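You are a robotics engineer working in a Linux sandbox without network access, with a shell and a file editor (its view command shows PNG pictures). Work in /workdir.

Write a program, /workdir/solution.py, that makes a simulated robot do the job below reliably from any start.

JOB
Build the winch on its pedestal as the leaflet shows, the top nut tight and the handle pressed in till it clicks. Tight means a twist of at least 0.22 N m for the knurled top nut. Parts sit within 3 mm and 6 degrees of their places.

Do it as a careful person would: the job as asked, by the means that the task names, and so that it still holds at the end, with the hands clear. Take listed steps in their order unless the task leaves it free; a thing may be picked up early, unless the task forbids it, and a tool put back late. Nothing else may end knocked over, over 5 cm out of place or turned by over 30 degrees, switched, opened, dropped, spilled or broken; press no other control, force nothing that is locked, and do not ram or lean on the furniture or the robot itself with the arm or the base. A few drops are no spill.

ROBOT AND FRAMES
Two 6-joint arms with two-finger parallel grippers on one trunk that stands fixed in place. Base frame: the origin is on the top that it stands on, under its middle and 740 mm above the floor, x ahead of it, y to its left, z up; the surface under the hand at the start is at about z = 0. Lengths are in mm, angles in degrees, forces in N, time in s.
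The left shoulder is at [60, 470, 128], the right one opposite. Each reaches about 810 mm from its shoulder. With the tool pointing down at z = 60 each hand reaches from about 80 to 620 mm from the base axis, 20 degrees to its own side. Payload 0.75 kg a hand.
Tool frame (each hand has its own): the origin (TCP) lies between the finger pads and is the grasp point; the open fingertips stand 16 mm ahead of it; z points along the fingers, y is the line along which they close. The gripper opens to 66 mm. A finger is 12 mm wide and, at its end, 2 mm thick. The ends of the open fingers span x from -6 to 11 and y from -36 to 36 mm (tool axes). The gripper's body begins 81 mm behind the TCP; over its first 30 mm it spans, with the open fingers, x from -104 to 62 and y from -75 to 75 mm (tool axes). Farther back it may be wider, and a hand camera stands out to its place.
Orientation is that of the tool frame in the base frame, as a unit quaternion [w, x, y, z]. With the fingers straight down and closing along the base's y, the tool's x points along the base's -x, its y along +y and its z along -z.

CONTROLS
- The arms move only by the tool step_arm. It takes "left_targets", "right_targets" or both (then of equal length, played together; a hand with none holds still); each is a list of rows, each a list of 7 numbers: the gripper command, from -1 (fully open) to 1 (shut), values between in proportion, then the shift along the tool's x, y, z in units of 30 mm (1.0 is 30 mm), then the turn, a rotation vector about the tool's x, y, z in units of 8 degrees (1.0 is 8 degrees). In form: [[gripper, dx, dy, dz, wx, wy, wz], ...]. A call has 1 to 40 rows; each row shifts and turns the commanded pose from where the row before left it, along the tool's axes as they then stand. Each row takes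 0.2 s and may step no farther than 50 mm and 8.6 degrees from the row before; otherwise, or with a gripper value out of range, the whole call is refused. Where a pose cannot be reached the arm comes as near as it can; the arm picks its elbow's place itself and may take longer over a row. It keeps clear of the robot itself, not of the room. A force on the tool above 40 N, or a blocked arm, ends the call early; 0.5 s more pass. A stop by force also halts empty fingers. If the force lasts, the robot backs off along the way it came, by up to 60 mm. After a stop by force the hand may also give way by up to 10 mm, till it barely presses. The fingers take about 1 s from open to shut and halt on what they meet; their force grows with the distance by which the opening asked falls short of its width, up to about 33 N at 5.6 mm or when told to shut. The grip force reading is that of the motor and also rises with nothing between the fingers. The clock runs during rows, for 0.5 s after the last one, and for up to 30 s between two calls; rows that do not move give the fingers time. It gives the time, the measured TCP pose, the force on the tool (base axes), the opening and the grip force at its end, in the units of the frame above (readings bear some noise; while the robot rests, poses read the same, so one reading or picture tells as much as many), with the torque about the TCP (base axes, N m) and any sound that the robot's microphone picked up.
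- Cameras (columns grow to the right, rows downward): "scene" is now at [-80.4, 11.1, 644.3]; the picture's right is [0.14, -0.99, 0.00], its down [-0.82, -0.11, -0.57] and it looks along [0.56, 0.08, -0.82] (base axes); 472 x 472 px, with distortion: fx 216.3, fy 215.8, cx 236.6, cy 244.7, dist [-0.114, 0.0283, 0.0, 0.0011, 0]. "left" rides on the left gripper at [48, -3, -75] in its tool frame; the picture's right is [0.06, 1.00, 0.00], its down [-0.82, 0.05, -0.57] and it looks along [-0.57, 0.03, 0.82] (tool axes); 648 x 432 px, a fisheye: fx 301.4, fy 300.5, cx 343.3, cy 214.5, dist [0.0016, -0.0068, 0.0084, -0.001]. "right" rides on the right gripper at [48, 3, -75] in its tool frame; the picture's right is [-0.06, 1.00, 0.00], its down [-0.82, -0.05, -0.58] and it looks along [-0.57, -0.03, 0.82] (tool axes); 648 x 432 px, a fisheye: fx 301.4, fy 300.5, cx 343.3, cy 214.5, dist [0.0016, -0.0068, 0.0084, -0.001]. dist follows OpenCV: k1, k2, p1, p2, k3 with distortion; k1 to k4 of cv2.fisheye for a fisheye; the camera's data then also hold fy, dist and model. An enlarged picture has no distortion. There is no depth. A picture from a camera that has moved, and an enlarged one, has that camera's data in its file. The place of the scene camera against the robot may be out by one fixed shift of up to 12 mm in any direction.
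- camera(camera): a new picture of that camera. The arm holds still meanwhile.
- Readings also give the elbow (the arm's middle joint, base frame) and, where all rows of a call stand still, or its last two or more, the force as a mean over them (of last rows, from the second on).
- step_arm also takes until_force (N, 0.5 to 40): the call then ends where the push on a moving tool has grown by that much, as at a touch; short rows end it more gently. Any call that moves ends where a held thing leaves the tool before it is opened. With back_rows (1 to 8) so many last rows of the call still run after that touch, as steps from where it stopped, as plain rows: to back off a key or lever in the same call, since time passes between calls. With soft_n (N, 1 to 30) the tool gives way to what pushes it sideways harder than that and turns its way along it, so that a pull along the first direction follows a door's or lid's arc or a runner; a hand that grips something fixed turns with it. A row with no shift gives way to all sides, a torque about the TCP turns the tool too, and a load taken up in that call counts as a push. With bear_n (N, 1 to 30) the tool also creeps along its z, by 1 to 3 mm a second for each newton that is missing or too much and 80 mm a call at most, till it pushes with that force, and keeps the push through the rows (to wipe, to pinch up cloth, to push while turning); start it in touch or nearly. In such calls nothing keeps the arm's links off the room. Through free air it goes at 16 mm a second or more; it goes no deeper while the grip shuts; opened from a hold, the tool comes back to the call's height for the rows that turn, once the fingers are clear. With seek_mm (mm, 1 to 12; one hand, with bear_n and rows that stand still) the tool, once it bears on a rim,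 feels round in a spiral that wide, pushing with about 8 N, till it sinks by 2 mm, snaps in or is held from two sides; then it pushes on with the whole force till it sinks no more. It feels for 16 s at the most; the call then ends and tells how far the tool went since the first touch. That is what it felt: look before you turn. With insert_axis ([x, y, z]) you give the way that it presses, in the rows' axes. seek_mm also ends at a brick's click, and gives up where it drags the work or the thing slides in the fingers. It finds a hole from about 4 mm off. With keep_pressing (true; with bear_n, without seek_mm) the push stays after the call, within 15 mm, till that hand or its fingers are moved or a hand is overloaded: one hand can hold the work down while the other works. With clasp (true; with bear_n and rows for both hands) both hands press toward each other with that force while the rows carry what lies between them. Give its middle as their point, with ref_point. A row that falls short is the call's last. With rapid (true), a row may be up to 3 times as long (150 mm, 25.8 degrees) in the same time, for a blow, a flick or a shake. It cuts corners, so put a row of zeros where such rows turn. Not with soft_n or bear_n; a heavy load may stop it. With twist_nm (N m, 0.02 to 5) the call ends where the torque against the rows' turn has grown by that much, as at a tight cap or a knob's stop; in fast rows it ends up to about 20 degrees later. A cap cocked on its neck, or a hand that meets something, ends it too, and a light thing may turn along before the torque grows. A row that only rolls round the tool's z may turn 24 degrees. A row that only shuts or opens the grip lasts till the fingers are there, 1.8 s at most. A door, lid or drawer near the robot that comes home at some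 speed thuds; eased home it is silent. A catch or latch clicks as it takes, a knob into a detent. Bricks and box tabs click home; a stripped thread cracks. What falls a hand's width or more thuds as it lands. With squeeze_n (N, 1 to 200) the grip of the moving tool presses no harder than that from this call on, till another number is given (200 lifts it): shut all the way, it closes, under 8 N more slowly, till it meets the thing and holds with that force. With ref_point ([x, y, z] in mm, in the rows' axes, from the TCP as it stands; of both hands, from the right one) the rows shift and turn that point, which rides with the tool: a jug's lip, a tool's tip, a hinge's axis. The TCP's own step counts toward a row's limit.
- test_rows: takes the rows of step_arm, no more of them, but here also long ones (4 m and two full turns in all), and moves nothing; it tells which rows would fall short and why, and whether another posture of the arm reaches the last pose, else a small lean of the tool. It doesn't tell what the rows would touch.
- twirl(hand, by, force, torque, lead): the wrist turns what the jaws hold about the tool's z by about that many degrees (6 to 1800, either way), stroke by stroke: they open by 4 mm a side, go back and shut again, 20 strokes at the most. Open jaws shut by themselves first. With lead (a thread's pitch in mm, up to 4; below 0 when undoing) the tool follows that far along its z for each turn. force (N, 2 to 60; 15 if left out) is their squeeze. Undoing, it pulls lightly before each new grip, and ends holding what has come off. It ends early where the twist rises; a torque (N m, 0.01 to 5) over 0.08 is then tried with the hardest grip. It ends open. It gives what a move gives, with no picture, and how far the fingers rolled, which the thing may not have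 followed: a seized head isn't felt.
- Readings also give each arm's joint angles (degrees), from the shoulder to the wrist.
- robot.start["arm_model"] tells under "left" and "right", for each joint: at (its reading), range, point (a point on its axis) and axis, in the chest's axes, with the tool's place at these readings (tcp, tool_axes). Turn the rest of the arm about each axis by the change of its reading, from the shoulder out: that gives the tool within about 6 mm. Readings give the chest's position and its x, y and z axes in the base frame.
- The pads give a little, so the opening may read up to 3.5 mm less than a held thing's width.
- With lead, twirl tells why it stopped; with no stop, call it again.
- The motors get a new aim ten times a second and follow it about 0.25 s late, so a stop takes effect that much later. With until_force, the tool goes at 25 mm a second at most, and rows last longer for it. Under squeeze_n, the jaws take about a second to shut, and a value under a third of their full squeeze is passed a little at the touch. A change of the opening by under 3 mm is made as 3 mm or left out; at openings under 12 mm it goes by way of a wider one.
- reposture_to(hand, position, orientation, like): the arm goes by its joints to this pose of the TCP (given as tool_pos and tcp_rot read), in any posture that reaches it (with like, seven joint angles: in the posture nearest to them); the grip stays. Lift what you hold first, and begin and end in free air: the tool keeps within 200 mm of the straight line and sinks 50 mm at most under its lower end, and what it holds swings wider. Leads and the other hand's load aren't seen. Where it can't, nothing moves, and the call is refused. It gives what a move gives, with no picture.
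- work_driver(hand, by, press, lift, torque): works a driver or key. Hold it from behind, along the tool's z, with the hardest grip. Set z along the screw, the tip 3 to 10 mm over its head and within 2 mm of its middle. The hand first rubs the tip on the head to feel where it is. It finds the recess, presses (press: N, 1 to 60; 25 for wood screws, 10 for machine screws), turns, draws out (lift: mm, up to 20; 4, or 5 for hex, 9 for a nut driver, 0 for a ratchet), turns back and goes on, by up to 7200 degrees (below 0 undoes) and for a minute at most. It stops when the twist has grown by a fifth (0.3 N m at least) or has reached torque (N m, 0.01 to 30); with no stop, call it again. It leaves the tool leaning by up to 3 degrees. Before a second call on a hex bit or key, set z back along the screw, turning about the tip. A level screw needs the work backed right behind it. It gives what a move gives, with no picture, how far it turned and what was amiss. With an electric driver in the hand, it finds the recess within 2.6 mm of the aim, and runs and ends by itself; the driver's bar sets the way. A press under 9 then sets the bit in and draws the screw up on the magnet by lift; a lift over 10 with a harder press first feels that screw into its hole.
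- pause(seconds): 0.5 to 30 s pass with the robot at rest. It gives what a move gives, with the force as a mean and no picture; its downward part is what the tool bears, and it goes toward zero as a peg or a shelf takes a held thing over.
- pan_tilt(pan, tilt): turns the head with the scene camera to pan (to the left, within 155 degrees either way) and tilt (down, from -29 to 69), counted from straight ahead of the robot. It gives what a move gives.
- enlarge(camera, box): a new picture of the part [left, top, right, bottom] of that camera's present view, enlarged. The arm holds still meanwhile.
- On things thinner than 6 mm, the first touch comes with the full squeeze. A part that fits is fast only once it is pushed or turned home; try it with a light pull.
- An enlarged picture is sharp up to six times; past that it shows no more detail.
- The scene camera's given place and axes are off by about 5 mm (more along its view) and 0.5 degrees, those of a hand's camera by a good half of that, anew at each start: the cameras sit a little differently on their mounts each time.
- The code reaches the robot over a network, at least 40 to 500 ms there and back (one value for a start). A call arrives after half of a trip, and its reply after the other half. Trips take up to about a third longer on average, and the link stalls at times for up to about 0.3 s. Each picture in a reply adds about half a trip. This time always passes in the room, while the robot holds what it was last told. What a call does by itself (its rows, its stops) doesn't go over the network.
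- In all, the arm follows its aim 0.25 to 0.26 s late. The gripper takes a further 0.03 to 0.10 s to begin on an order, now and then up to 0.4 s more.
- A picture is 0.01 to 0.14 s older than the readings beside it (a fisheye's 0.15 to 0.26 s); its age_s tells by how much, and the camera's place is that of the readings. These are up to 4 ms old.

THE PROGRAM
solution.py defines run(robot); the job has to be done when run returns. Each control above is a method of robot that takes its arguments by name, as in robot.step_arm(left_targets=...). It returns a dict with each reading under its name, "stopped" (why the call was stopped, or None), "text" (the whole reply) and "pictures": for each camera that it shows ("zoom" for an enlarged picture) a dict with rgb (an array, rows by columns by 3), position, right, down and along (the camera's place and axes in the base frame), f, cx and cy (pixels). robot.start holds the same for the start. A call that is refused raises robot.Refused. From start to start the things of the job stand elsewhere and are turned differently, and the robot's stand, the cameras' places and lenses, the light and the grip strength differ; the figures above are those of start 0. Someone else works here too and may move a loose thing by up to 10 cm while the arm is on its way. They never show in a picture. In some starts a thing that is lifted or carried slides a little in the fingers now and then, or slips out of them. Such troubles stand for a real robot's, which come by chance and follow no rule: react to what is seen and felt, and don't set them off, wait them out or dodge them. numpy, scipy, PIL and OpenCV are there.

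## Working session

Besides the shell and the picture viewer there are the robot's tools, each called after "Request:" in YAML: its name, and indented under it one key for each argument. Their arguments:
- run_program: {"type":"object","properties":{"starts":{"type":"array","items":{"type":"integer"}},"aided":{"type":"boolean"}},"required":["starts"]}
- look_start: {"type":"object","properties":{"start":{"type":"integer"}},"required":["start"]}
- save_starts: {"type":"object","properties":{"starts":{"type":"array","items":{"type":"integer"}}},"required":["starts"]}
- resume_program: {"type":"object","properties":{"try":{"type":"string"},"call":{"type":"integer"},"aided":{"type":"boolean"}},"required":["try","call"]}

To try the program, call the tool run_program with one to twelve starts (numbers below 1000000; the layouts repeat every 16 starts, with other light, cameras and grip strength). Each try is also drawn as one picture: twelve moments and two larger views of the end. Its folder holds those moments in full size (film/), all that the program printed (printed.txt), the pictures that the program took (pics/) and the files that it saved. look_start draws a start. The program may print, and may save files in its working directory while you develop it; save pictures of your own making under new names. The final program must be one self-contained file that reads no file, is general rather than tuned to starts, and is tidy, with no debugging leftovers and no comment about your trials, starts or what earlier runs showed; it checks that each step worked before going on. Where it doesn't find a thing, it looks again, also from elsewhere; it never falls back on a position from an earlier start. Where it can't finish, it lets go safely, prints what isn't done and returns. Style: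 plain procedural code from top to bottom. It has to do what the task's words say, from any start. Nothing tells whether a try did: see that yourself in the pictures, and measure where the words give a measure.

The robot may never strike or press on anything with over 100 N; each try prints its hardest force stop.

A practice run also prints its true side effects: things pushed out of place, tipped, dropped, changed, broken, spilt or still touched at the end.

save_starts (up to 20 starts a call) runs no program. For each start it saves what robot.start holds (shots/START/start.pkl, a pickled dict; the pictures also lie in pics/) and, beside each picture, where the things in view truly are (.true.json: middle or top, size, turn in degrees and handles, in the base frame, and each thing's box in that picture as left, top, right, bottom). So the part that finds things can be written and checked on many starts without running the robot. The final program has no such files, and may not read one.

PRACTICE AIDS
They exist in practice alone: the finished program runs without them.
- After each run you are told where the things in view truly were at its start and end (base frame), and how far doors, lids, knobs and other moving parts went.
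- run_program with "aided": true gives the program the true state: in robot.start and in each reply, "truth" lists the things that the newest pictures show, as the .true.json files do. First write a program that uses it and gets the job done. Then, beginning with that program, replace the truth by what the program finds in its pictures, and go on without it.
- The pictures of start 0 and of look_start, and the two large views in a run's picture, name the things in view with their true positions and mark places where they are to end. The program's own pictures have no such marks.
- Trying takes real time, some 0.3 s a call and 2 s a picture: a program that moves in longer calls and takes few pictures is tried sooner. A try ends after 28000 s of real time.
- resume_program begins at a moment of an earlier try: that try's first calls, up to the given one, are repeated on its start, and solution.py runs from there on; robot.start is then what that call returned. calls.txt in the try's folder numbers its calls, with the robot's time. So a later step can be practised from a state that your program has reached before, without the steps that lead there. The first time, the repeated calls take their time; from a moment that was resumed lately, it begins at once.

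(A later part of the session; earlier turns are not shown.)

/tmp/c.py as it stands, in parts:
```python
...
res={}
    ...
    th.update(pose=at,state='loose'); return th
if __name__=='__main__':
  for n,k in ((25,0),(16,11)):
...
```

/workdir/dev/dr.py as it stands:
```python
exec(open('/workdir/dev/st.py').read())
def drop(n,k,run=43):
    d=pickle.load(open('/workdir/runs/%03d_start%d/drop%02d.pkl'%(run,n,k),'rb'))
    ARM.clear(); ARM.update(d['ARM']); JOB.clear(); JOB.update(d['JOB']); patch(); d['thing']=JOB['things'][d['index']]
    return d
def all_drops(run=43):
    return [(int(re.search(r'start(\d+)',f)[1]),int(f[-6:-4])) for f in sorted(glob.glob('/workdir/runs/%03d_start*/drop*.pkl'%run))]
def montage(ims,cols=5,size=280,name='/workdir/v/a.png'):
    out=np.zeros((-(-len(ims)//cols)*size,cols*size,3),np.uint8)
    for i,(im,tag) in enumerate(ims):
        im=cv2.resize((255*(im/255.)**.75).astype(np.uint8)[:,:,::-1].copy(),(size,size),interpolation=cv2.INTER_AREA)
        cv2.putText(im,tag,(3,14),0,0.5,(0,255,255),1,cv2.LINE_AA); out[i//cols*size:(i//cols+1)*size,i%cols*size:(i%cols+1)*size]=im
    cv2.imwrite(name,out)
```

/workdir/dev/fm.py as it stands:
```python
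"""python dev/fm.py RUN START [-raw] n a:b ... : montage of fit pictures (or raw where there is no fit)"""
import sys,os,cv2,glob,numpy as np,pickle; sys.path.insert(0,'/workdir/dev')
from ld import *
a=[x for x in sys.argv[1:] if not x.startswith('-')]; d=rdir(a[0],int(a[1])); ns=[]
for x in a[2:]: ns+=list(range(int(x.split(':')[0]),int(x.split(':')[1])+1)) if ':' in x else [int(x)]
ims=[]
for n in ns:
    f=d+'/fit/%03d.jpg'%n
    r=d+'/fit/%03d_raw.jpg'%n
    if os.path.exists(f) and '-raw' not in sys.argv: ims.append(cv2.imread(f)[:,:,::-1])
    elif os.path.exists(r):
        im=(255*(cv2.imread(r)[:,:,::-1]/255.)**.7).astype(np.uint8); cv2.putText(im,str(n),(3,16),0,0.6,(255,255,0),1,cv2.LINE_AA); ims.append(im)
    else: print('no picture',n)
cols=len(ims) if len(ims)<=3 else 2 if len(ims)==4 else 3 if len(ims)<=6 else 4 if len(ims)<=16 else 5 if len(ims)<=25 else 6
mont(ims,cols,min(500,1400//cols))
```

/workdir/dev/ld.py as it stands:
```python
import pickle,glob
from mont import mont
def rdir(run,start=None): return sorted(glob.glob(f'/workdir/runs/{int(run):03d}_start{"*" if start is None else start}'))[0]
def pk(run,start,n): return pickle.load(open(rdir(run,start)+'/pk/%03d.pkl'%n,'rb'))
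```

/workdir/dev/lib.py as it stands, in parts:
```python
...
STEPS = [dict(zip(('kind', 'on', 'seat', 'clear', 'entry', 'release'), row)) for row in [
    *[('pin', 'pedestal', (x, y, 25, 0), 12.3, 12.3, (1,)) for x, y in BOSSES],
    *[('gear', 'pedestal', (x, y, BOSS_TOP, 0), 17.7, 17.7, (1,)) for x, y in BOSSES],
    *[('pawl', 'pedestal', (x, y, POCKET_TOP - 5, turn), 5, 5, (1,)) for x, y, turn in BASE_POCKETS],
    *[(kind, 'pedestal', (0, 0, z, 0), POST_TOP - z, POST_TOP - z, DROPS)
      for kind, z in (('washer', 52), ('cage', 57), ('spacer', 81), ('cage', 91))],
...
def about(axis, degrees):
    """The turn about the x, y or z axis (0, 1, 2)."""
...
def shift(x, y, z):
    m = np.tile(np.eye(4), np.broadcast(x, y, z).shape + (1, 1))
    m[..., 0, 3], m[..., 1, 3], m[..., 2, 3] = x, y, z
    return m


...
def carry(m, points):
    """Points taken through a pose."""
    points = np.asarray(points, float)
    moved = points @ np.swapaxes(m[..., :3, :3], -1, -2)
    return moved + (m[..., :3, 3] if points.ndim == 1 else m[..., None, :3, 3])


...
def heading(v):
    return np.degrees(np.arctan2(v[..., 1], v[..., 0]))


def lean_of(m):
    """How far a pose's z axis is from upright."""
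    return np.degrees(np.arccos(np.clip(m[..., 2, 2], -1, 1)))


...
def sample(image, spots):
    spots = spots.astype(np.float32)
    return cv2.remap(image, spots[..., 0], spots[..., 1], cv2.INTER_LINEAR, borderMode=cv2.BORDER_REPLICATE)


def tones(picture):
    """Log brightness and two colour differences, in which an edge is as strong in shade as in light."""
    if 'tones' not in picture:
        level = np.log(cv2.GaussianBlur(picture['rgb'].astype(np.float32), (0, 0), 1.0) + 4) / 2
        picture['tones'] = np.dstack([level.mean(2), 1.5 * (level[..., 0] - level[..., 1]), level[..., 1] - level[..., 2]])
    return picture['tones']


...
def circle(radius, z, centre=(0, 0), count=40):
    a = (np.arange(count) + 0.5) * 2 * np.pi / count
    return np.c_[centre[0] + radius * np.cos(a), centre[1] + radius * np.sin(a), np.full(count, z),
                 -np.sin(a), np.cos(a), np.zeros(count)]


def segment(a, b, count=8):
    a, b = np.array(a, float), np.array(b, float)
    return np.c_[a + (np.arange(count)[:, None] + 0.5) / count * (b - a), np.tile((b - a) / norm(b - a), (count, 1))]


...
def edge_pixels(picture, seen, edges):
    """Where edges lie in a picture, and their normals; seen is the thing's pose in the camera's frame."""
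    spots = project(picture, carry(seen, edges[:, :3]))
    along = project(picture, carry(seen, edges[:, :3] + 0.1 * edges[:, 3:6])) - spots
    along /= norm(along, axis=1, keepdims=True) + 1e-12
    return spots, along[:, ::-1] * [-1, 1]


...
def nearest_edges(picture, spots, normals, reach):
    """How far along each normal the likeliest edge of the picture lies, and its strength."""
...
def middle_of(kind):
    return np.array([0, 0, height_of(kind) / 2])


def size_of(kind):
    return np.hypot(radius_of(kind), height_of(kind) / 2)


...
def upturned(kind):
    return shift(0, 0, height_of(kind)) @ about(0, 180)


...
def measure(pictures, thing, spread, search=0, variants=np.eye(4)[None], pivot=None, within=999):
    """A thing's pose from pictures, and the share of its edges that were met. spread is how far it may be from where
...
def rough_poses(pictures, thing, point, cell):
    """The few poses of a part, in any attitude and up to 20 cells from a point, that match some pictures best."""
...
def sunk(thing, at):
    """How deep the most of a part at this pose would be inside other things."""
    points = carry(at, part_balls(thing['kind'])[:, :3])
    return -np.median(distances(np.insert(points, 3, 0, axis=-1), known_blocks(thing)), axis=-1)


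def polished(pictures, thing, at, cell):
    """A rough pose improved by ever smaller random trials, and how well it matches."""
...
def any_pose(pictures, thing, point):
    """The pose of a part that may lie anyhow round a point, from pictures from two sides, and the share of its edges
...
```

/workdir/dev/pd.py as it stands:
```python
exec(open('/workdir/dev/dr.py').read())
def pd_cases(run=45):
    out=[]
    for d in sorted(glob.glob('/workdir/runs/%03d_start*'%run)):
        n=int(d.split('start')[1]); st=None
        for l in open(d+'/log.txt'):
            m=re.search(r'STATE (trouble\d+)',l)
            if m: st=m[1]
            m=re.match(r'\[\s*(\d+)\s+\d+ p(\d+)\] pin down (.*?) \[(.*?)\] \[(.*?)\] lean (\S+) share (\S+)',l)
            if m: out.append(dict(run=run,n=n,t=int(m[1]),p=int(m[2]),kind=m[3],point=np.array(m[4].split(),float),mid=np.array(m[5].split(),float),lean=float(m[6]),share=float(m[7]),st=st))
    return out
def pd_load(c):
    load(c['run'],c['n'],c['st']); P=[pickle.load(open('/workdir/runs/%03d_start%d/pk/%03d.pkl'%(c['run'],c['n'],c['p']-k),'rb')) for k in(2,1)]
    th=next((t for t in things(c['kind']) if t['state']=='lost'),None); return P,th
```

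View /workdir/v/a.png

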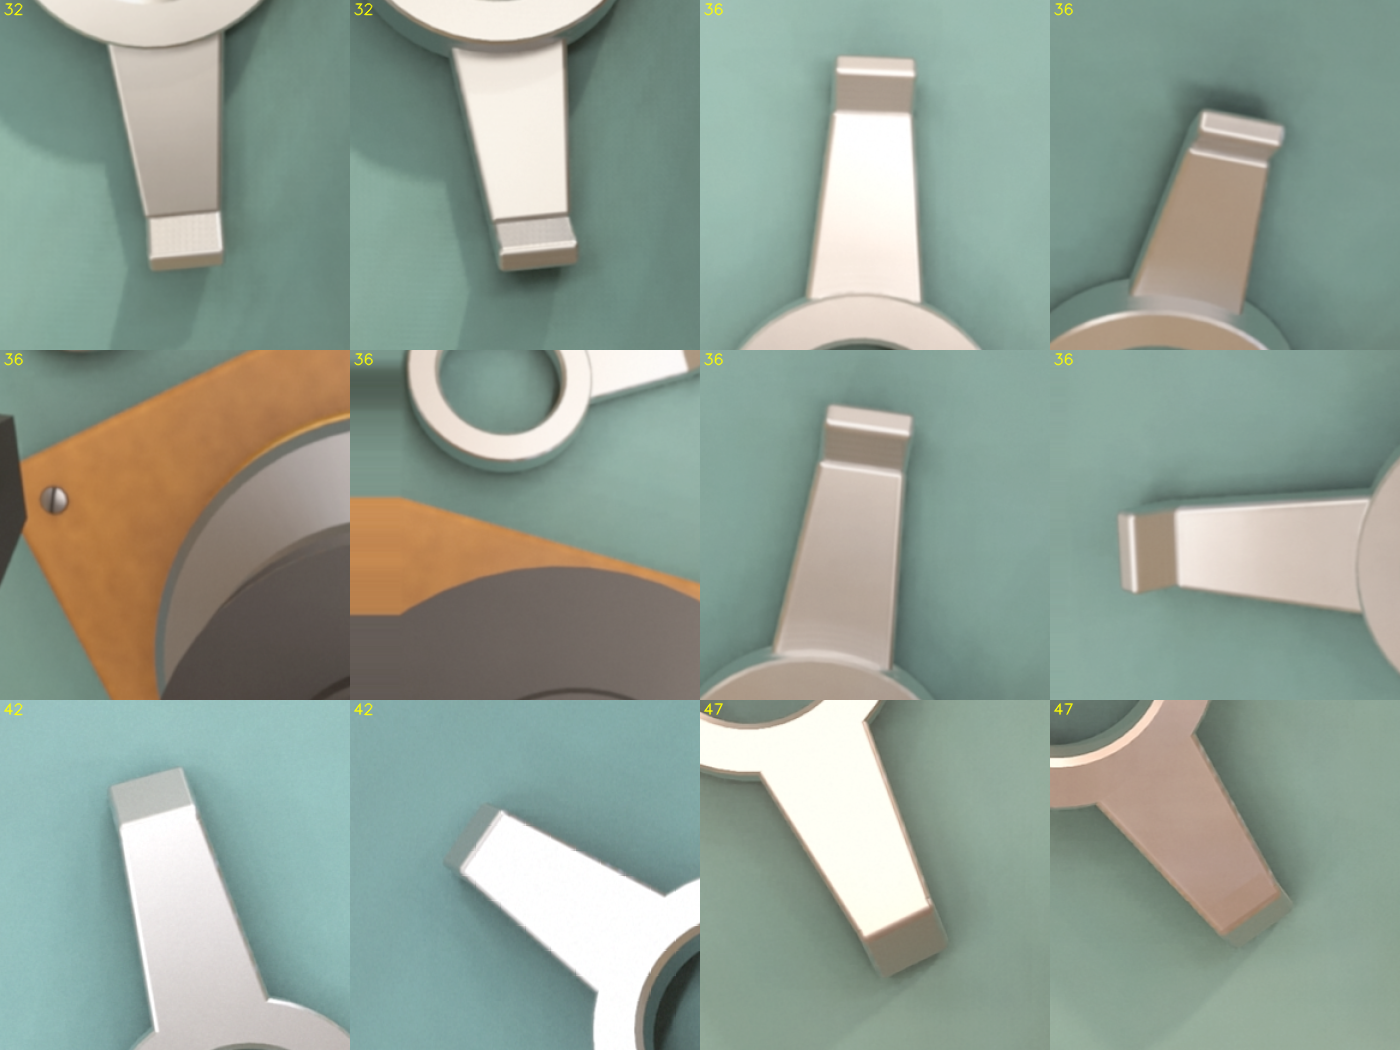

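```bash
cd /workdir; f(){ echo == $1; grep -vE "guess|STATE|settle" runs/045_start$1/log.txt | awk -F'[][ ]+' -v a=$2 -v b=$3 '$2>=a && $2<=b' | cut -c1-${5:-165} | head -${4:-22}; }; f 35 302 391 14; f 32 3170 3360 34; f 34 2269 2446 22;  f 44 1085 1134 16
```

```text
== 35
[ 302  351 p96] measure pin [ 0.03  0.02 -0.3   0.29 -0.2   0.1 ] 0.47 202 any_pose
[ 302  351 p96] pin down pin [522. 134.   4.] [518.87 130.28   0.5 ] lean 71.3 share 0.47
[ 302  352 p96] PLAN pin [ 283.91 -330.61    0.06] right lean 40 score 18.1 {'seat_spin': 345.0, 'release': 1.0} 
[ 313  357 p97] measure pin [-2.24 -1.76  0.11  0.   -0.   -0.  ] 0.82 112 refined
[ 313  357 p97] closely pin 0.82 [-2.24 -1.76  0.11  0.   -0.   -0.  ]
[ 316  359 p98] measure pin [-0.18  0.13  0.12 -0.   -0.   -0.  ] 0.8 111 refined
[ 324  361 p98] at grip 2 [ 0.15 -0.07 -0.28  0.08  0.1   0.17]
[ 325  362 p98] gripped pin 6.7 33.3 [ 0.49 -0.18 -0.59  0.02  0.02  0.15]
[ 340  372 p99] measure pin [-0.02  0.   -0.29  0.1   0.14 -0.  ] 0.98 43 check_hold
[ 340  374 p100] measure pedestal [-0.35 -0.02 -1.08 -0.01  0.02 -0.01] 0.57 87 sight_seat
[ 347  380 p100] over 3 [-0.22 -0.12  0.32  0.41  0.14 -0.06]
[ 349  382 p100]   press [-0.14 -0.18  4.37  0.19  0.18 -0.15] [-0.34 -0.94 -0.76] [ 0.5  2.4 -0.2]
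[ 350  382 p100]   press [ 0.04 -0.1   1.27 -0.01  0.34  0.48] [-0.54 -1.57 -4.81] [ 0.7 -1.4 -1.4]
[ 352  384 p100]   press [ 0.16 -0.19 -0.05  0.18  0.29 -0.07] [-0.52 -1.28 -3.42] [-0.8 -2.5 -0.5]
== 32
[3170 2022 p378] measure spindle [ 0.   -0.22 -0.5  -0.66 -0.85  0.21] 0.66 470 any_pose
[3170 2022 p378] pin down spindle [154.    10.    12.45] [181.29 -13.19  10.82] lean 88.45 share 0.66
[3170 2028 p378] PLAN spindle [229.23 -50.88   9.17] left lean 90 score 71.4 {} [142.06  37.69]
[3181 2031 p379] measure spindle [-0.35 -0.41 -0.5   0.3   0.39 -0.04] 0.68 234 refined
[3181 2031 p379] closely spindle 0.68 [-0.35 -0.41 -0.5   0.3   0.39 -0.04]
[3186 2033 p380] measure spindle [ 0.19  0.27 -0.03  0.24  0.31  0.04] 0.78 243 refined
[3192 2035 p380] at grip 0 [ 0.4   0.01 -0.7   0.2   0.09 -0.09]
[3193 2035 p380] gripped spindle 24.0 33.3 [ 0.92  0.06 -0.71  0.17 -0.02 -0.2 ]
[3204 2042 p381] measure spindle [-0.41  0.18  0.79 -4.12 -5.29 -0.73] 0.77 213 check_hold
[3212 2046 p381]   slide [-2.31  0.55 -1.21  0.21  0.34 -0.04] [-1.3, 2.4, -3.5]
[3215 2047 p381] PLAN spindle [139.75  38.24   9.17] right lean -50 score 24.2 {'seat_spin': 240.0, 'release': 1.0} 
[3227 2052 p382] measure spindle [-3.78 -2.3  -0.08  0.1   0.13  0.4 ] 0.27 208 refined
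[3227 2052 p382] closely spindle 0.27 [-3.78 -2.3  -0.08  0.1   0.13  0.4 ]
[3231 2054 p383] measure spindle [ 0.05  1.22 -0.59 -1.64 -2.08 -0.19] 0.72 177 refined
[3231 2054 p383] closely spindle 0.72 [ 0.05  1.22 -0.59 -1.64 -2.08 -0.19]
[3236 2057 p384] measure spindle [-0.75  0.46  0.22  1.21  1.59  0.58] 0.68 217 refined
[3245 2059 p384] at grip 2 [ 0.56 -0.28  0.3  -0.25 -0.27 -0.23]
[3246 2060 p384] gripped spindle 24.0 32.8 [ 0.65 -0.68  0.19 -0.39 -0.35 -0.21]
[3257 2067 p385] measure spindle [-0.27 -0.7   0.02  8.21 -4.26  0.02] 0.72 180 check_hold
[3270 2075 p386] measure nut [-0.89 -0.83  0.05  0.   -0.    0.  ] 0.75 134 spot
[3276 2080 p387] measure nut [-0.42 -0.03 -0.36  0.   -0.    0.  ] 0.76 134 spot
[3276 2080 p387] measure spindle [-0.35 -0.57  0.5  -0.24  0.01 -0.  ] 0.75 399 spot
[3276 2080 p387] TROUBLE the right arm cannot reach
[3291 2088 p388] measure spindle [-0.58  0.41 -1.21 -0.01 -0.03 -0.14] 0.7 183 check_hold
[3301 2093 p388]   slide [-0.92 -0.18 -1.84 -0.11 -0.01  0.07] [-1.2, -1.5, -1.4]
[3309 2096 p388] PLAN spindle [137.64  39.04   7.41] right lean -50 score 17.8 {'seat_spin': 240.0, 'release': 1.0} 
[3315 2099 p389] measure spindle [-0.87 -0.99 -0.07  0.07  0.08 -0.1 ] 0.65 223 refined
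[3315 2099 p389] closely spindle 0.65 [-0.87 -0.99 -0.07  0.07  0.08 -0.1 ]
[3320 2101 p390] measure spindle [ 0.37 -0.07 -0.14  0.1   0.14  0.  ] 0.73 226 refined
[3329 2103 p390] at grip 1 [ 0.11  0.1  -0.71  0.04 -0.42 -0.  ]
[3330 2104 p390] gripped spindle 24.0 33.3 [-0.06  0.09 -0.65  0.04 -0.42 -0.  ]
[3341 2111 p391] measure spindle [-0.32 -0.73 -0.11  8.91 -5.42 -0.03] 0.74 185 check_hold
[3353 2118 p392] measure nut [-0.97 -0.81 -0.1   0.   -0.    0.  ] 0.75 134 spot
[3358 2121 p393] measure nut [-0.4   0.23 -0.68  0.    0.    0.  ] 0.73 137 spot
== 34
[2269 1433 p271] measure spindle [ 0.05 -0.24 -0.17  0.19 -0.15 -0.11] 0.76 386 any_pose
[2269 1433 p271] pin down spindle [ 438.   -186.     42.45] [ 453.94 -154.9    33.77] lean 112.09 share 0.76
[2269 1495 p271] PLAN spindle [ 427.82 -205.03   56.72] right lean 105 score 44.9 {} [123.02  53.91]
[2303 1504 p272] measure spindle [-0.55  0.31 -0.09  0.17 -0.13 -0.08] 0.63 162 refined
[2303 1504 p272] closely spindle 0.63 [-0.55  0.31 -0.09  0.17 -0.13 -0.08]
[2307 1507 p273] measure spindle [-0.29 -0.9   0.49  0.25 -0.15 -0.05] 0.61 233 refined
[2317 1510 p273] at grip 3 [ 0.02  0.05  0.47  0.24 -0.1   0.14]
[2318 1510 p273] gripped spindle 24.1 32.1 [ 0.91  0.96  0.46  0.6  -0.42  0.11]
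[2335 1527 p274] measure spindle [ 0.08  0.51 -1.03 -7.74 -2.55  0.26] 0.67 203 check_hold
[2342 1530 p274]   slide [-0.07 -0.71 -0.21 -0.09  0.22 -0.21] [-0.2, -1.3, -2.3]
[2344 1531 p274]   press [-0.23  0.37 -0.64  0.03 -0.02 -0.16] [ 0.91 -0.47  0.36] [-1.4 -0.3 -2.3]
[2347 1605 p274] PLAN spindle [122.79  54.28  56.72] right lean 55 score 60.5 {} [123.02  53.91]
[2383 1615 p275] measure spindle [ 2.59  3.11 -0.09 -0.44  0.32 -1.01] 0.41 199 refined
[2383 1615 p275] closely spindle 0.41 [ 2.59  3.11 -0.09 -0.44  0.32 -1.01]
[2391 1619 p276] measure spindle [ 0.39 -0.35  0.23 -0.41  0.01 -0.31] 0.2 279 refined
[2391 1619 p276] TROUBLE the spindle is not under the hand
[2397 1680 p276] PLAN spindle [127.55  58.32  55.99] right lean 60 score 59.9 {} [124.11  54.37]
[2433 1689 p277] measure spindle [ 0.26  0.39 -0.03  0.41  0.09  0.07] 0.24 199 refined
[2433 1689 p277] closely spindle 0.24 [ 0.26  0.39 -0.03  0.41  0.09  0.07]
[2439 1693 p278] measure spindle [-0.52  1.35 -0.05 -0.65 -0.25  0.13] 0.4 197 refined
[2439 1693 p278] closely spindle 0.4 [-0.52  1.35 -0.05 -0.65 -0.25  0.13]
[2446 1697 p279] measure spindle [ 0.57 -0.32 -0.5  -1.02 -0.22 -0.19] 0.19 278 refined
== 44
[1085  889 p190]   press [-0.33  0.77  4.64 -0.2  -0.31 -0.33] [ 0.49 -0.86 -4.87] [-1.4 -0.1  2. ]
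[1087  890 p190]   press [-0.77  0.48  3.94 -0.13 -0.38 -0.38] [ 0.42 -0.15 -7.77] [-1.8 -1.   2.2]
[1088  890 p190]   press [-0.91  0.46  3.7  -0.31 -0.41 -0.3 ] [ 0.47 -0.56 -6.17] [-2.  -2.7  3.1]
[1090  891 p190]   press [-1.01  0.01  3.38 -0.58 -0.59 -0.45] [ 2.   -0.73 -5.65] [-1.7 -2.5 -1.5]
[1098  893 p190] over 4 [-0.06 -0.39 -0.87 -0.27  0.09 -0.23]
[1100  894 p190]   press [-1.16  1.11  3.55 -0.34  0.25  0.  ] [ 2.22 -1.21  0.3 ] [-0.8 -0.6  3.1]
[1101  895 p190]   press [-1.32  1.12  3.55 -0.27  0.18 -0.04] [ 3.32 -1.79 -6.23] [-1.7 -0.6  5. ]
[1103  895 p190]   press [-1.37  1.31  3.31 -0.28  0.03 -0.1 ] [ 1.74 -1.51 -4.51] [-2.5 -4.   6.6]
[1105  896 p190]   press [-1.96  1.35  1.86 -0.66 -0.31 -0.07] [ 3.16 -2.15 -4.25] [-3.2 -3.   2.8]
[1106  896 p190]   press [-1.97  1.29  0.93 -1.01 -0.36 -0.35] [ 3.8  -2.81 -4.1 ] [-2.5 -3.1  2.7]
[1108  897 p190]   press [-1.9   0.02 -0.1  -1.45 -0.63 -0.28] [ 2.88 -0.55  0.26] [-3.6 -3.4  2.2]
[1108  897 p190] in at attempt 6
[1110  897 p190]   slide [-1.99  0.95 14.51  1.23 -0.1   0.14] [-6.4, -9.1, 10.9]
[1111  898 p190]   press [-2.    1.1  14.49  0.96 -0.28 -0.02] [ 2.26 -1.85 -3.85] [-4.6 -8.1 10.2]
[1113  898 p190]   press [-1.94  1.12 14.5   0.66 -0.49 -0.53] [  3.53  -1.77 -11.7 ] [-4.8 -6.3 10.1]
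[1114  899 p190]   press [-1.98  1.23 14.41  0.17 -0.87 -0.58] [ 2.76 -2.03 -5.66] [-5.6 -9.6 10.1]
```

```bash
cd /workdir; f(){ echo == $1; grep -vE "guess|STATE|settle|  press" runs/045_start$1/log.txt | awk -F'[][ ]+' -v a=$2 -v b=$3 '$2>=a && $2<=b' | cut -c1-${5:-135} | head -${4:-22}; }; f 44 985 1134 26; f 44 1390 1448 16; for s in 32 34 35 36 41 42 44 47; do grep "in at attempt" runs/045_start$s/log.txt | awk '{printf "%s ",$NF}'; echo; done
```

```text
== 44
[ 989  842 p186] over 11 [-0.06  0.36  0.59 -0.2  -0.71 -0.44]
[1001  848 p187] measure washer [-0.   -0.    0.01 -0.05 -0.09  0.  ] 0.86 160 check_hold
[1001  849 p188] measure pedestal [ 0.1  -0.37  0.35 -0.14 -0.04 -0.04] 0.74 269 sight_seat
[1015  855 p188] over 7 [ 0.5  -0.14  0.5  -0.39 -0.18 -0.21]
[1026  862 p189] measure washer [ 0.01 -0.    0.01 -0.04  0.06  0.  ] 0.89 160 check_hold
[1026  863 p190] measure pedestal [ 2.66  1.7   0.   -0.06  0.03 -0.13] 0.5 293 sight_seat
[1034  866 p190] over 3 [-0.33 -0.25 -0.71 -0.35  0.22  0.13]
[1049  873 p190] over 3 [0.33 0.03 0.6  0.39 0.28 0.31]
[1067  883 p190] over 4 [ 0.26 -0.01 -0.39 -0.45 -0.2  -0.32]
[1081  888 p190] over 2 [ 0.05 -0.09 -0.27 -0.57 -0.38 -0.49]
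[1098  893 p190] over 4 [-0.06 -0.39 -0.87 -0.27  0.09 -0.23]
[1108  897 p190] in at attempt 6
[1110  897 p190]   slide [-1.99  0.95 14.51  1.23 -0.1   0.14] [-6.4, -9.1, 10.9]
[1119  902 p191] measure washer [-0.79  1.8   0.07 -0.    0.   -0.  ] 0.09 57 refined
[1119  902 p191] inspect washer False [ 0.  0.  0.  0.  0. -0.]
[1124  904 p192] measure washer [ 2.56 -3.17 -1.61 -0.   -0.    0.  ] 0.21 120 refined
[1124  904 p192] inspect washer False [ 0.  0.  0.  0.  0. -0.]
[1130  906 p193] measure washer [-0.84 -3.29 -1.95 -0.    0.    0.  ] 0.14 114 refined
[1130  906 p193] inspect washer False [ 0.  0.  0.  0.  0. -0.]
[1134  909 p194] measure washer [ 3.32  0.9   2.31 -0.    0.   -0.  ] 0.09 80 refined
[1134  909 p194] inspect washer False [ 0.  0.  0.  0.  0. -0.]
[1134  909 p194] TROUBLE the washer is not on its seat
== 44
[1397 1037 p237] measure spacer [ 0.02 -0.01 -0.15 -0.37 -0.65 -0.01] 0.96 150 check_hold
[1397 1038 p238] measure pedestal [ 1.4   2.28  1.95 -0.04 -0.01  0.  ] 0.55 160 sight_seat
[1411 1043 p238] over 7 [-0.16 -0.49 -0.64  0.08 -0.15  0.12]
[1420 1046 p238] in at attempt 0
[1422 1047 p238]   slide [-0.14  1.39 14.24  1.2  -0.6   0.19] [-1.9, -5.2, 7.5]
[1433 1051 p239] inspect spacer False [ 0.  0.  0.  0.  0. -0.]
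[1440 1053 p240] measure spacer [-4.45 -0.65 -1.85 -0.   -0.   -0.  ] 0.32 123 refined
[1440 1053 p240] inspect spacer False [ 0.  0.  0.  0.  0. -0.]
[1445 1056 p241] measure spacer [ 1.24 -1.5  -0.64  0.    0.   -0.  ] 0.38 116 refined
[1445 1056 p241] inspect spacer False [ 0.  0.  0.  0.  0. -0.]
[1448 1058 p242] measure spacer [ 2.4  -3.18 -3.94  0.    0.   -0.  ] 0.4 123 refined
[1448 1058 p242] inspect spacer False [ 0.  0.  0.  0.  0. -0.]
[1448 1058 p242] TROUBLE the spacer is not on its seat
0 0 0 0 0 0 0 2 0 0 0 0 0 0 0 0 0 0 1 
0 0 0 0 0 0 1 0 0 0 0 0 0 1 0 0 0 0 2 0 
0 0 0 0 0 0 0 0 0 1 0 0 0 0 0 0 0 0 
0 0 0 0 0 1 0 0 0 0 0 0 0 0 0 0 0 0 0 
0 0 0 0 0 0 0 0 0 0 0 0 0 0 0 0 0 0 0 
0 0 0 0 0 0 0 0 0 0 0 0 0 0 0 0 0 0 0 
0 0 0 0 0 0 6 0 0 0 0 0 0 1 0 0 0 0 0 1 0 0 
0 0 0 0 0 0 0 0 0 0 0 0 0 0 0 0 0 0 
```

```bash
cd /workdir; grep -E "sight_seat|PLAN (washer|spacer|cage)" runs/045_start44/log.txt | awk -F'[][ ]+' '$2>930 && $2<1700' | cut -c1-150; python dev/fm.py 45 44 185 187 189 237 >/dev/null
```

```text
[ 935  817 p182] PLAN washer [ 442.89 -196.2    12.31] right lean 45 score 23.0 {'seat_spin': 90.0, 'release': 2.0} 
[ 969  833 p186] measure pedestal [ 0.25 -0.18  0.75 -0.06 -0.04 -0.01] 0.71 251 sight_seat
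[1001  849 p188] measure pedestal [ 0.1  -0.37  0.35 -0.14 -0.04 -0.04] 0.74 269 sight_seat
[1026  863 p190] measure pedestal [ 2.66  1.7   0.   -0.06  0.03 -0.13] 0.5 293 sight_seat
[1161  937 p208] PLAN washer [329.05 108.84 181.55] left lean 45 score 27.2 {'seat_spin': 210.0, 'release': 2.0} 
[1194  949 p212] measure pedestal [-0.93 -0.33  0.5  -0.02  0.    0.03] 0.74 223 sight_seat
[1222  960 p213] PLAN cage [190.55  17.55   0.18] left lean -40 score 27.9 {'seat_spin': 210.0, 'release': 2.0} 
[1265  979 p217] measure pedestal [ 0.73  0.64  3.81 -0.09  0.06  0.  ] 0.57 112 sight_seat
[1295  991 p218] PLAN spacer [ 329.43 -219.04    0.23] right lean 45 score 22.8 {'seat_spin': 90.0, 'release': 2.0} 
[1362 1025 p234] PLAN spacer [ 393.09 -106.63   -0.5 ] right lean -40 score 21.3 {'seat_spin': 255.0, 'release': 2.0} 
[1397 1038 p238] measure pedestal [ 1.4   2.28  1.95 -0.04 -0.01  0.  ] 0.55 160 sight_seat
[1475 1083 p256] PLAN spacer [329.59 108.97 179.79] left lean 45 score 27.9 {'seat_spin': 15.0, 'release': 2.0} 
[1511 1098 p260] measure pedestal [-0.22  0.12  1.87  0.03  0.13 -0.02] 0.63 280 sight_seat
[1538 1109 p261] PLAN cage [271.81 -42.5   -0.15] right lean 45 score 32.3 {'seat_spin': 45.0, 'release': 2.0} 
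[1580 1125 p265] measure pedestal [ 0.18  0.03  0.49 -0.16 -0.12  0.03] 0.7 220 sight_seat
```

View /workdir/v/a.png

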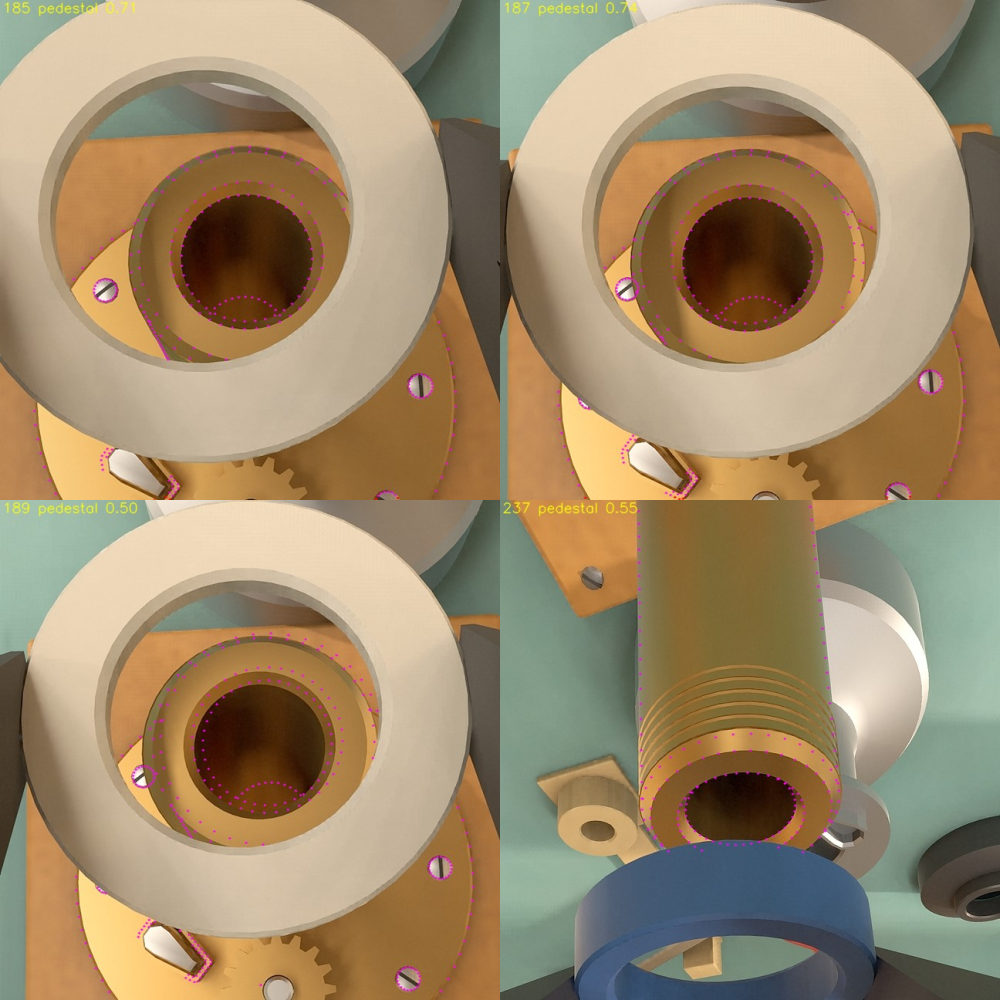

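```bash
cd /workdir; f(){ grep -vE "guess|STATE|settle" runs/045_start$1/log.txt | awk -F'[][ ]+' -v a=$2 -v b=$3 '$2>=a && $2<=b' | cut -c1-${5:-115} | head -${4:-22}; }; f 44 945 1000 16; f 44 1411 1424 10; python - <<'E'
import re,glob,collections,numpy as np
D=collections.defaultdict(list)
for f in glob.glob('/workdir/runs/04[025]_start*/log.txt'):
    kind=None; on=False
    for l in open(f):
        m=re.search(r'PLAN (.*?) \[',l)
        if m: kind=m[1]
        if 'in at attempt' in l: on=True; z=0
        m=re.search(r'  (press|slide) \[(.*?)\]',l)
        if m and on: z=float(m[2].split()[2])
        if on and 'inspect' in l: D[kind].append(z); on=False
for k,v in D.items(): print(k,len(v),np.sort(v)[-5:].round(1))
E
```

```text
[ 949  822 p183] measure washer [-0.31 -1.06  0.75 -0.   -0.   -0.  ] 0.76 180 refined
[ 949  822 p183] closely washer 0.76 [-0.31 -1.06  0.75 -0.   -0.   -0.  ]
[ 952  824 p184] measure washer [-0.42  0.24 -0.43  0.   -0.   -0.  ] 0.85 177 refined
[ 961  826 p184] at grip 3 [ 0.64  0.12 -0.   -0.27 -0.2  -0.09]
[ 962  827 p184] gripped washer 48.8 29.9 [-0.03  0.12  0.16 -0.36 -0.    0.08]
[ 969  832 p185] measure washer [-0.08 -0.22  0.04  0.03 -0.09 -0.  ] 0.86 160 check_hold
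[ 969  833 p186] measure pedestal [ 0.25 -0.18  0.75 -0.06 -0.04 -0.01] 0.71 251 sight_seat
[ 989  842 p186] over 11 [-0.06  0.36  0.59 -0.2  -0.71 -0.44]
[ 991  842 p186]   press [ 0.21 -0.68  4.1  -0.49 -0.72 -0.64] [-0.31  0.36  0.85] [0.9 2.  0. ]
[ 993  843 p186]   press [ 0.29 -0.37  4.5  -0.32 -0.84 -0.79] [-0.52  1.88 -7.26] [ 1.4  1.1 -0.3]
[ 994  844 p186]   press [ 0.77  0.33  4.5  -0.18 -0.99 -0.86] [-1.03  0.8  -5.09] [1.8 1.1 0.6]
[ 996  845 p186]   press [-0.17 -1.04  2.85 -0.24 -0.83 -0.64] [-1.35  1.99 -6.96] [-0.8 -0.7 -1.4]
[ 997  845 p186]   press [-0.05  0.17  3.55  0.03 -1.06 -0.74] [ 0.55  0.38 -5.73] [-0.5 -0.3  1.1]
[ 999  846 p186]   press [-0.46  0.08  3.46  0.03 -1.12 -0.6 ] [ 0.82  1.08 -4.  ] [-1.1 -0.8 -0.6]
[1411 1043 p238] over 7 [-0.16 -0.49 -0.64  0.08 -0.15  0.12]
[1413 1044 p238]   press [ 0.22  0.89  6.69  0.38 -0.14 -0.03] [-0.36 -0.49 -2.14] [0.8 1.1 1.2]
[1414 1044 p238]   press [-0.2  -0.09  5.19  0.08  0.03  0.1 ] [-0.06 -0.9  -3.78] [ 0.1 -0.3 -1.3]
[1416 1045 p238]   press [-0.34 -0.07  2.56 -0.16  0.17  0.05] [ 0.03 -0.52 -3.27] [-0.4 -0.8 -0.1]
[1417 1045 p238]   press [-0.45  0.27  2.69 -0.07  0.24  0.08] [ 0.49 -0.42 -4.77] [-0.9 -2.4  1.6]
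[1419 1046 p238]   press [-0.32  0.43  1.76 -0.16  0.17  0.05] [ 0.4  -0.13 -4.07] [-3.  -4.4  1.5]
[1420 1046 p238]   press [-0.45  0.1  -0.05 -0.22  0.32 -0.09] [ 0.57 -0.59 -2.42] [-1.3 -2.  -1. ]
[1420 1046 p238] in at attempt 0
[1422 1047 p238]   slide [-0.14  1.39 14.24  1.2  -0.6   0.19] [-1.9, -5.2, 7.5]
[1424 1048 p238]   press [-0.18  1.28 14.17  1.32 -0.84 -0.18] [ 1.21 -1.4  -6.05] [0.8 1.1 4.8]
pin 45 [0.6 0.6 0.8 0.8 4.3]
gear 48 [1.  1.2 1.3 1.4 2. ]
pawl 88 [0 0 0 0 0]
washer 24 [ 0.7  0.8  4.3  5.3 14.3]
cage 46 [0.7 0.7 0.8 0.8 0.9]
spacer 24 [-0.   0.1 12.3 13.2 14.2]
drum 23 [0.6 0.7 1.4 5.3 9.3]
deep jaw 17 [-0.4  0.2  0.2  0.2 10.2]
ring 17 [0.4 0.5 0.6 0.7 0.7]
flat jaw 17 [-0.7  0.1  0.5  0.5  0.6]
feeder 17 [1.8 1.9 4.2 5.6 6.9]
nut 17 [0 0 0 0 0]
spindle 15 [0.4 0.5 0.6 0.7 0.8]
handle 11 [0 0 0 0 0]
```

```bash
cd /workdir; cat > /tmp/a.py <<'E'
exec(open('/workdir/dev/pd.py').read())
DBG['draw']=False; lib.note=lambda *a:None
C=pd_cases()
for c in [c for c in C if c['n']==47 and c['t'] in(2155,2253,2380)]:
    P,th=pd_load(c); point=c['point']; cell=size_of('spindle')/21
    for p in P: p['scale']=p['f']/carry(inv(p['pose']),point)[2]
    print(c['t'],point,[p['pose'][:3,3].round() for p in P])
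    R=rough_poses(P,th,point,cell)
    for at in R:
        m,a=polished(P,th,at,cell); print('  ',carry(a,middle_of('spindle')).round(),round(lean_of(a)),round(m,2),sunk(th,a).round())
    a=shift(490,-159,90)@about(0,20)@shift(0,0,-61); a=shift(-4,4,0)@a
    m,a=polished(P,th,a,cell); print(' true?',carry(a,middle_of('spindle')).round(),round(lean_of(a)),round(m,2),sunk(th,a).round(),measure(P,dict(th,pose=a),[6,6,6,12,12,.01],pivot=middle_of('spindle'))[1])
E
python /tmp/a.py
```

```text
2155 [ 498.   -150.     57.45] [array([ 479., -145.,  310.]), array([ 571., -280.,  267.])]
   [ 520. -187.    2.] 60 0.27 -2.0
   [ 509. -173.    7.] 76 0.48 -0.0
   [ 492. -129.   62.] 162 0.52 -3.0
   [ 500. -202.   87.] 103 0.85 -58.0
   [ 522. -181.   10.] 85 0.3 -1.0
   [ 469. -176.   14.] 89 0.93 -2.0
   [ 505. -137.   49.] 163 0.59 -0.0
   [ 499. -181.   98.] 124 0.72 -53.0
   [ 511. -160.    8.] 53 0.5 -17.0
   [ 469. -128.   23.] 94 0.52 -3.0
 true? [ 483. -154.   89.] 16 1.62 -130.0 0.769927536231884
2253 [ 494.   -142.     42.45] [array([ 480., -159.,  295.]), array([ 569., -271.,  253.])]
   [ 513. -177.  -17.] 24 0.42 -1.0
   [ 499. -177.   90.] 115 0.55 -53.0
   [ 469. -176.   12.] 86 0.92 -2.0
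   [ 508. -129.   48.] 13 0.45 -50.0
   [ 508. -128.   39.] 173 0.39 4.0
   [ 528. -194.    8.] 79 0.58 -10.0
   [ 487. -181.   50.] 156 0.61 -0.0
   [ 505. -163.   39.] 30 0.4 -38.0
   [ 505. -162.   45.] 51 0.63 -50.0
   [463. -92.  27.] 64 0.43 -11.0
 true? [ 483. -153.   89.] 17 1.07 -130.0 0.7333333333333333
2380 [ 482.   -146.     57.45] [array([ 483., -163.,  310.]), array([ 596., -240.,  267.])]
   [ 467. -195.    9.] 96 0.81 -0.0
   [ 483. -157.  105.] 13 0.68 -147.0
   [ 495. -127.   45.] 158 0.69 -0.0
   [ 502. -190.   75.] 94 0.84 -50.0
   [ 472. -145.   63.] 160 0.57 -3.0
   [ 513. -164.   46.] 34 0.28 -44.0
   [ 521. -172.   11.] 82 0.43 -10.0
   [ 484. -131.   57.] 163 0.57 -0.0
   [ 457. -192.   -9.] 75 0.68 2.0
   [466. -87.  31.] 73 0.44 -11.0
 true? [ 484. -154.   89.] 16 1.52 -130.0 0.7706422018348624
```

```bash
cd /workdir; cp -r src /tmp/src_ctx12_a; cat > /tmp/a.py <<'E'
exec(open('/tmp/c.py').read().split("if __name__")[0])
exec(open('/workdir/dev/pd.py').read())
DBG['draw']=False; lib.note=lambda *a:None
d=drop(16,0); print(d.keys(),d['truth'],res[16,0][1:],[k for k in d['close'][0]])
def step(P,at):
    arc=circle(22.7,9,count=120)[np.r_[-5:5]]
    return [round(float(np.median(nearest_edges(p,*edge_pixels(p,inv(p['pose'])@at,arc),8)[1])),3) for p in P]
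ims=[]
for n,k in res:
    if STEPS[k]['kind']=='feeder':
        d=drop(n,k); at=res[n,k][0]; P=d['close'][:2]
        if lean_of(at)>90: at=at@upturned('feeder')
        print(n,k,round(lean_of(res[n,k][0])),step(P,at)); ims.append((P[0]['rgb'],str(n)))
for c in pd_cases():
    if c['kind']=='feeder' and c['share']>0.4:
        P,th=pd_load(c); at,sh=any_pose(P,th,c['point']); print(c['n'],round(lean_of(at)),round(sh,2),step(P,at))
montage(ims,4,250)
E
python /tmp/a.py
```

```text
dict_keys(['ARM', 'JOB', 'index', 'truth', 'views', 'close', 'step', 'thing']) {'name': 'gear pin', 'centre': [380.0, 135.0, 40.0], 'size': [8.0, 8.0, 30.0], 'yaw': 79.0, 'tilt': 0, 'foot_top_z': [25.0, 55.0]} (np.float64(0.6421568627450981), np.True_) ['f', 'cx', 'cy', 'rgb', 'camera', 'q', 'width', 'pose', 'n']
32 1 0.66 [0.096, 0.141]
35 0 0.54 [0.072, 0.071]
36 0 0.46 [0.029, 0.026]
42 2 0.55 [0.003, 0.001]
44 0 0.48 [0.042, 0.096]
47 2 0.62 [0.001, 0.002]Traceback (most recent call last):
  File "/tmp/a.py", line 17, in <module>
    montage(ims,4,250)
    ~~~~~~~^^^^^^^^^^^
  File "<string>", line 13, in montage
cv2.error: OpenCV(4.12.0) /io/opencv/modules/imgcodecs/src/loadsave.cpp:1146: error: (-215:Assertion failed) !_img.empty() in function 'imwrite'
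```

View /workdir/v/a.png

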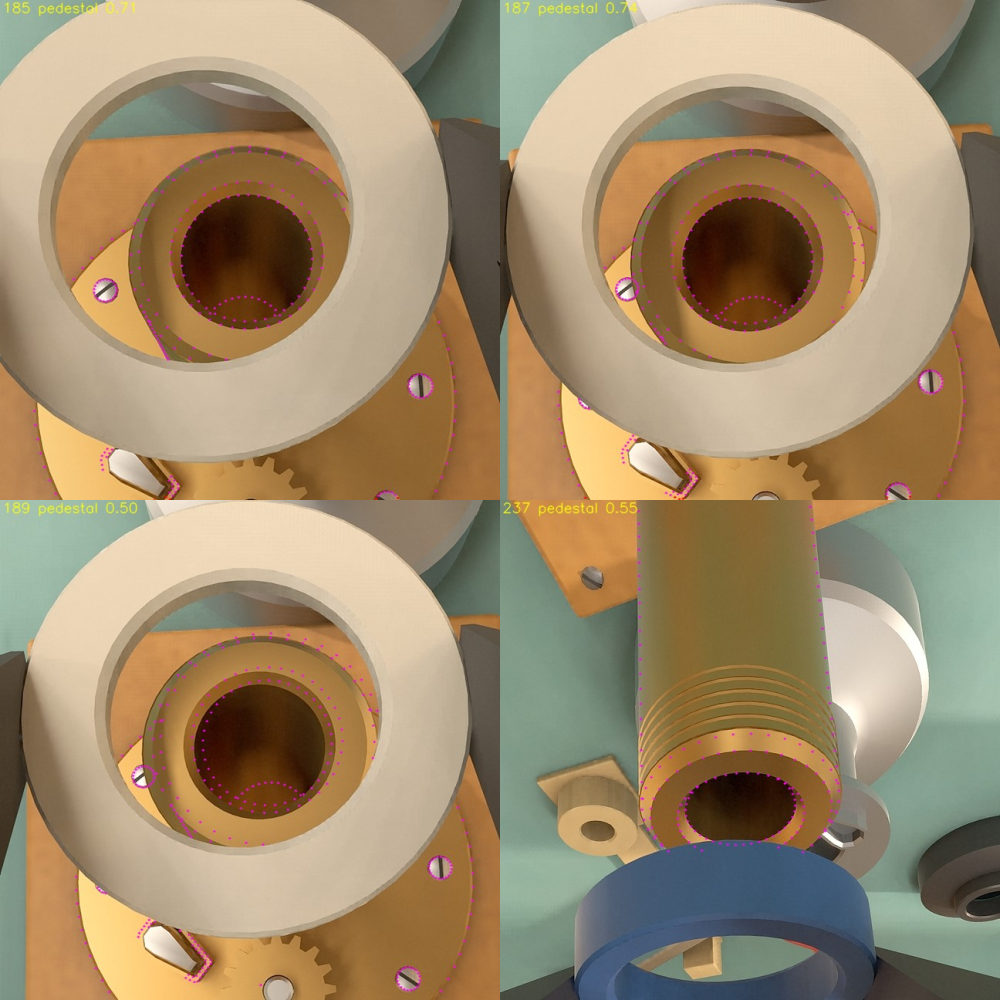

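```bash
cd /workdir; cat > /tmp/a.py <<'E'
exec(open('/workdir/dev/pd.py').read())
DBG['draw']=False; lib.note=lambda *a:None
S={0:[],1:[]}
for c in pd_cases():
    if c['kind']=='feeder' and c['share']>0.4:
        P,th=pd_load(c); at,sh=any_pose(P,th,c['point']); at=shift(*at[:3,3])@about(2,heading(at[:,0]))
        at,sh=measure(P,dict(th,pose=at),[3,3,3,1,1,.01],2,within=23.5); at,_=measure(P,dict(th,pose=at),[.1,.1,.1,.01,.01,6],0,about(2,np.arange(-8,9,1.)))
        up=c['n'] not in(42,47)
        S[up]+=[(p,at if up else at@upturned('feeder')) for p in P]
def strength(L,e):
    t=0
    for p,at in L:
        s,n=edge_pixels(p,inv(p['pose'])@at,e); g=norm(sample(tones(p),(s+n)[None])-sample(tones(p),(s-n)[None]),axis=2).mean()/2; t+=g/(g+0.02)
    return t/len(L)
ims=[]
for up in(1,0):
    M=np.array([[strength(S[up],segment((x,-4,z),(x,4,z))) for x in np.arange(44,60,.2)] for z in np.arange(12,-4,-.2)])
    ims.append((np.uint8(np.dstack([M/M.max()*255]*3)),'cross %d x44..60 z12..-4'%up))
    for x in(27,46):
        M=np.array([[sum(strength(S[up],segment((x-2,s*(y+.2),z),(x+2,s*(y-.2),z))) for s in(-1,1)) for y in np.arange(0,16,.2)] for z in np.arange(12,-4,-.2)])
        ims.append((np.uint8(np.dstack([M/M.max()*255]*3)),'side x%d y0..16'%x))
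montage(ims,3,320)
E
python /tmp/a.py
```

```text
(no output)
```

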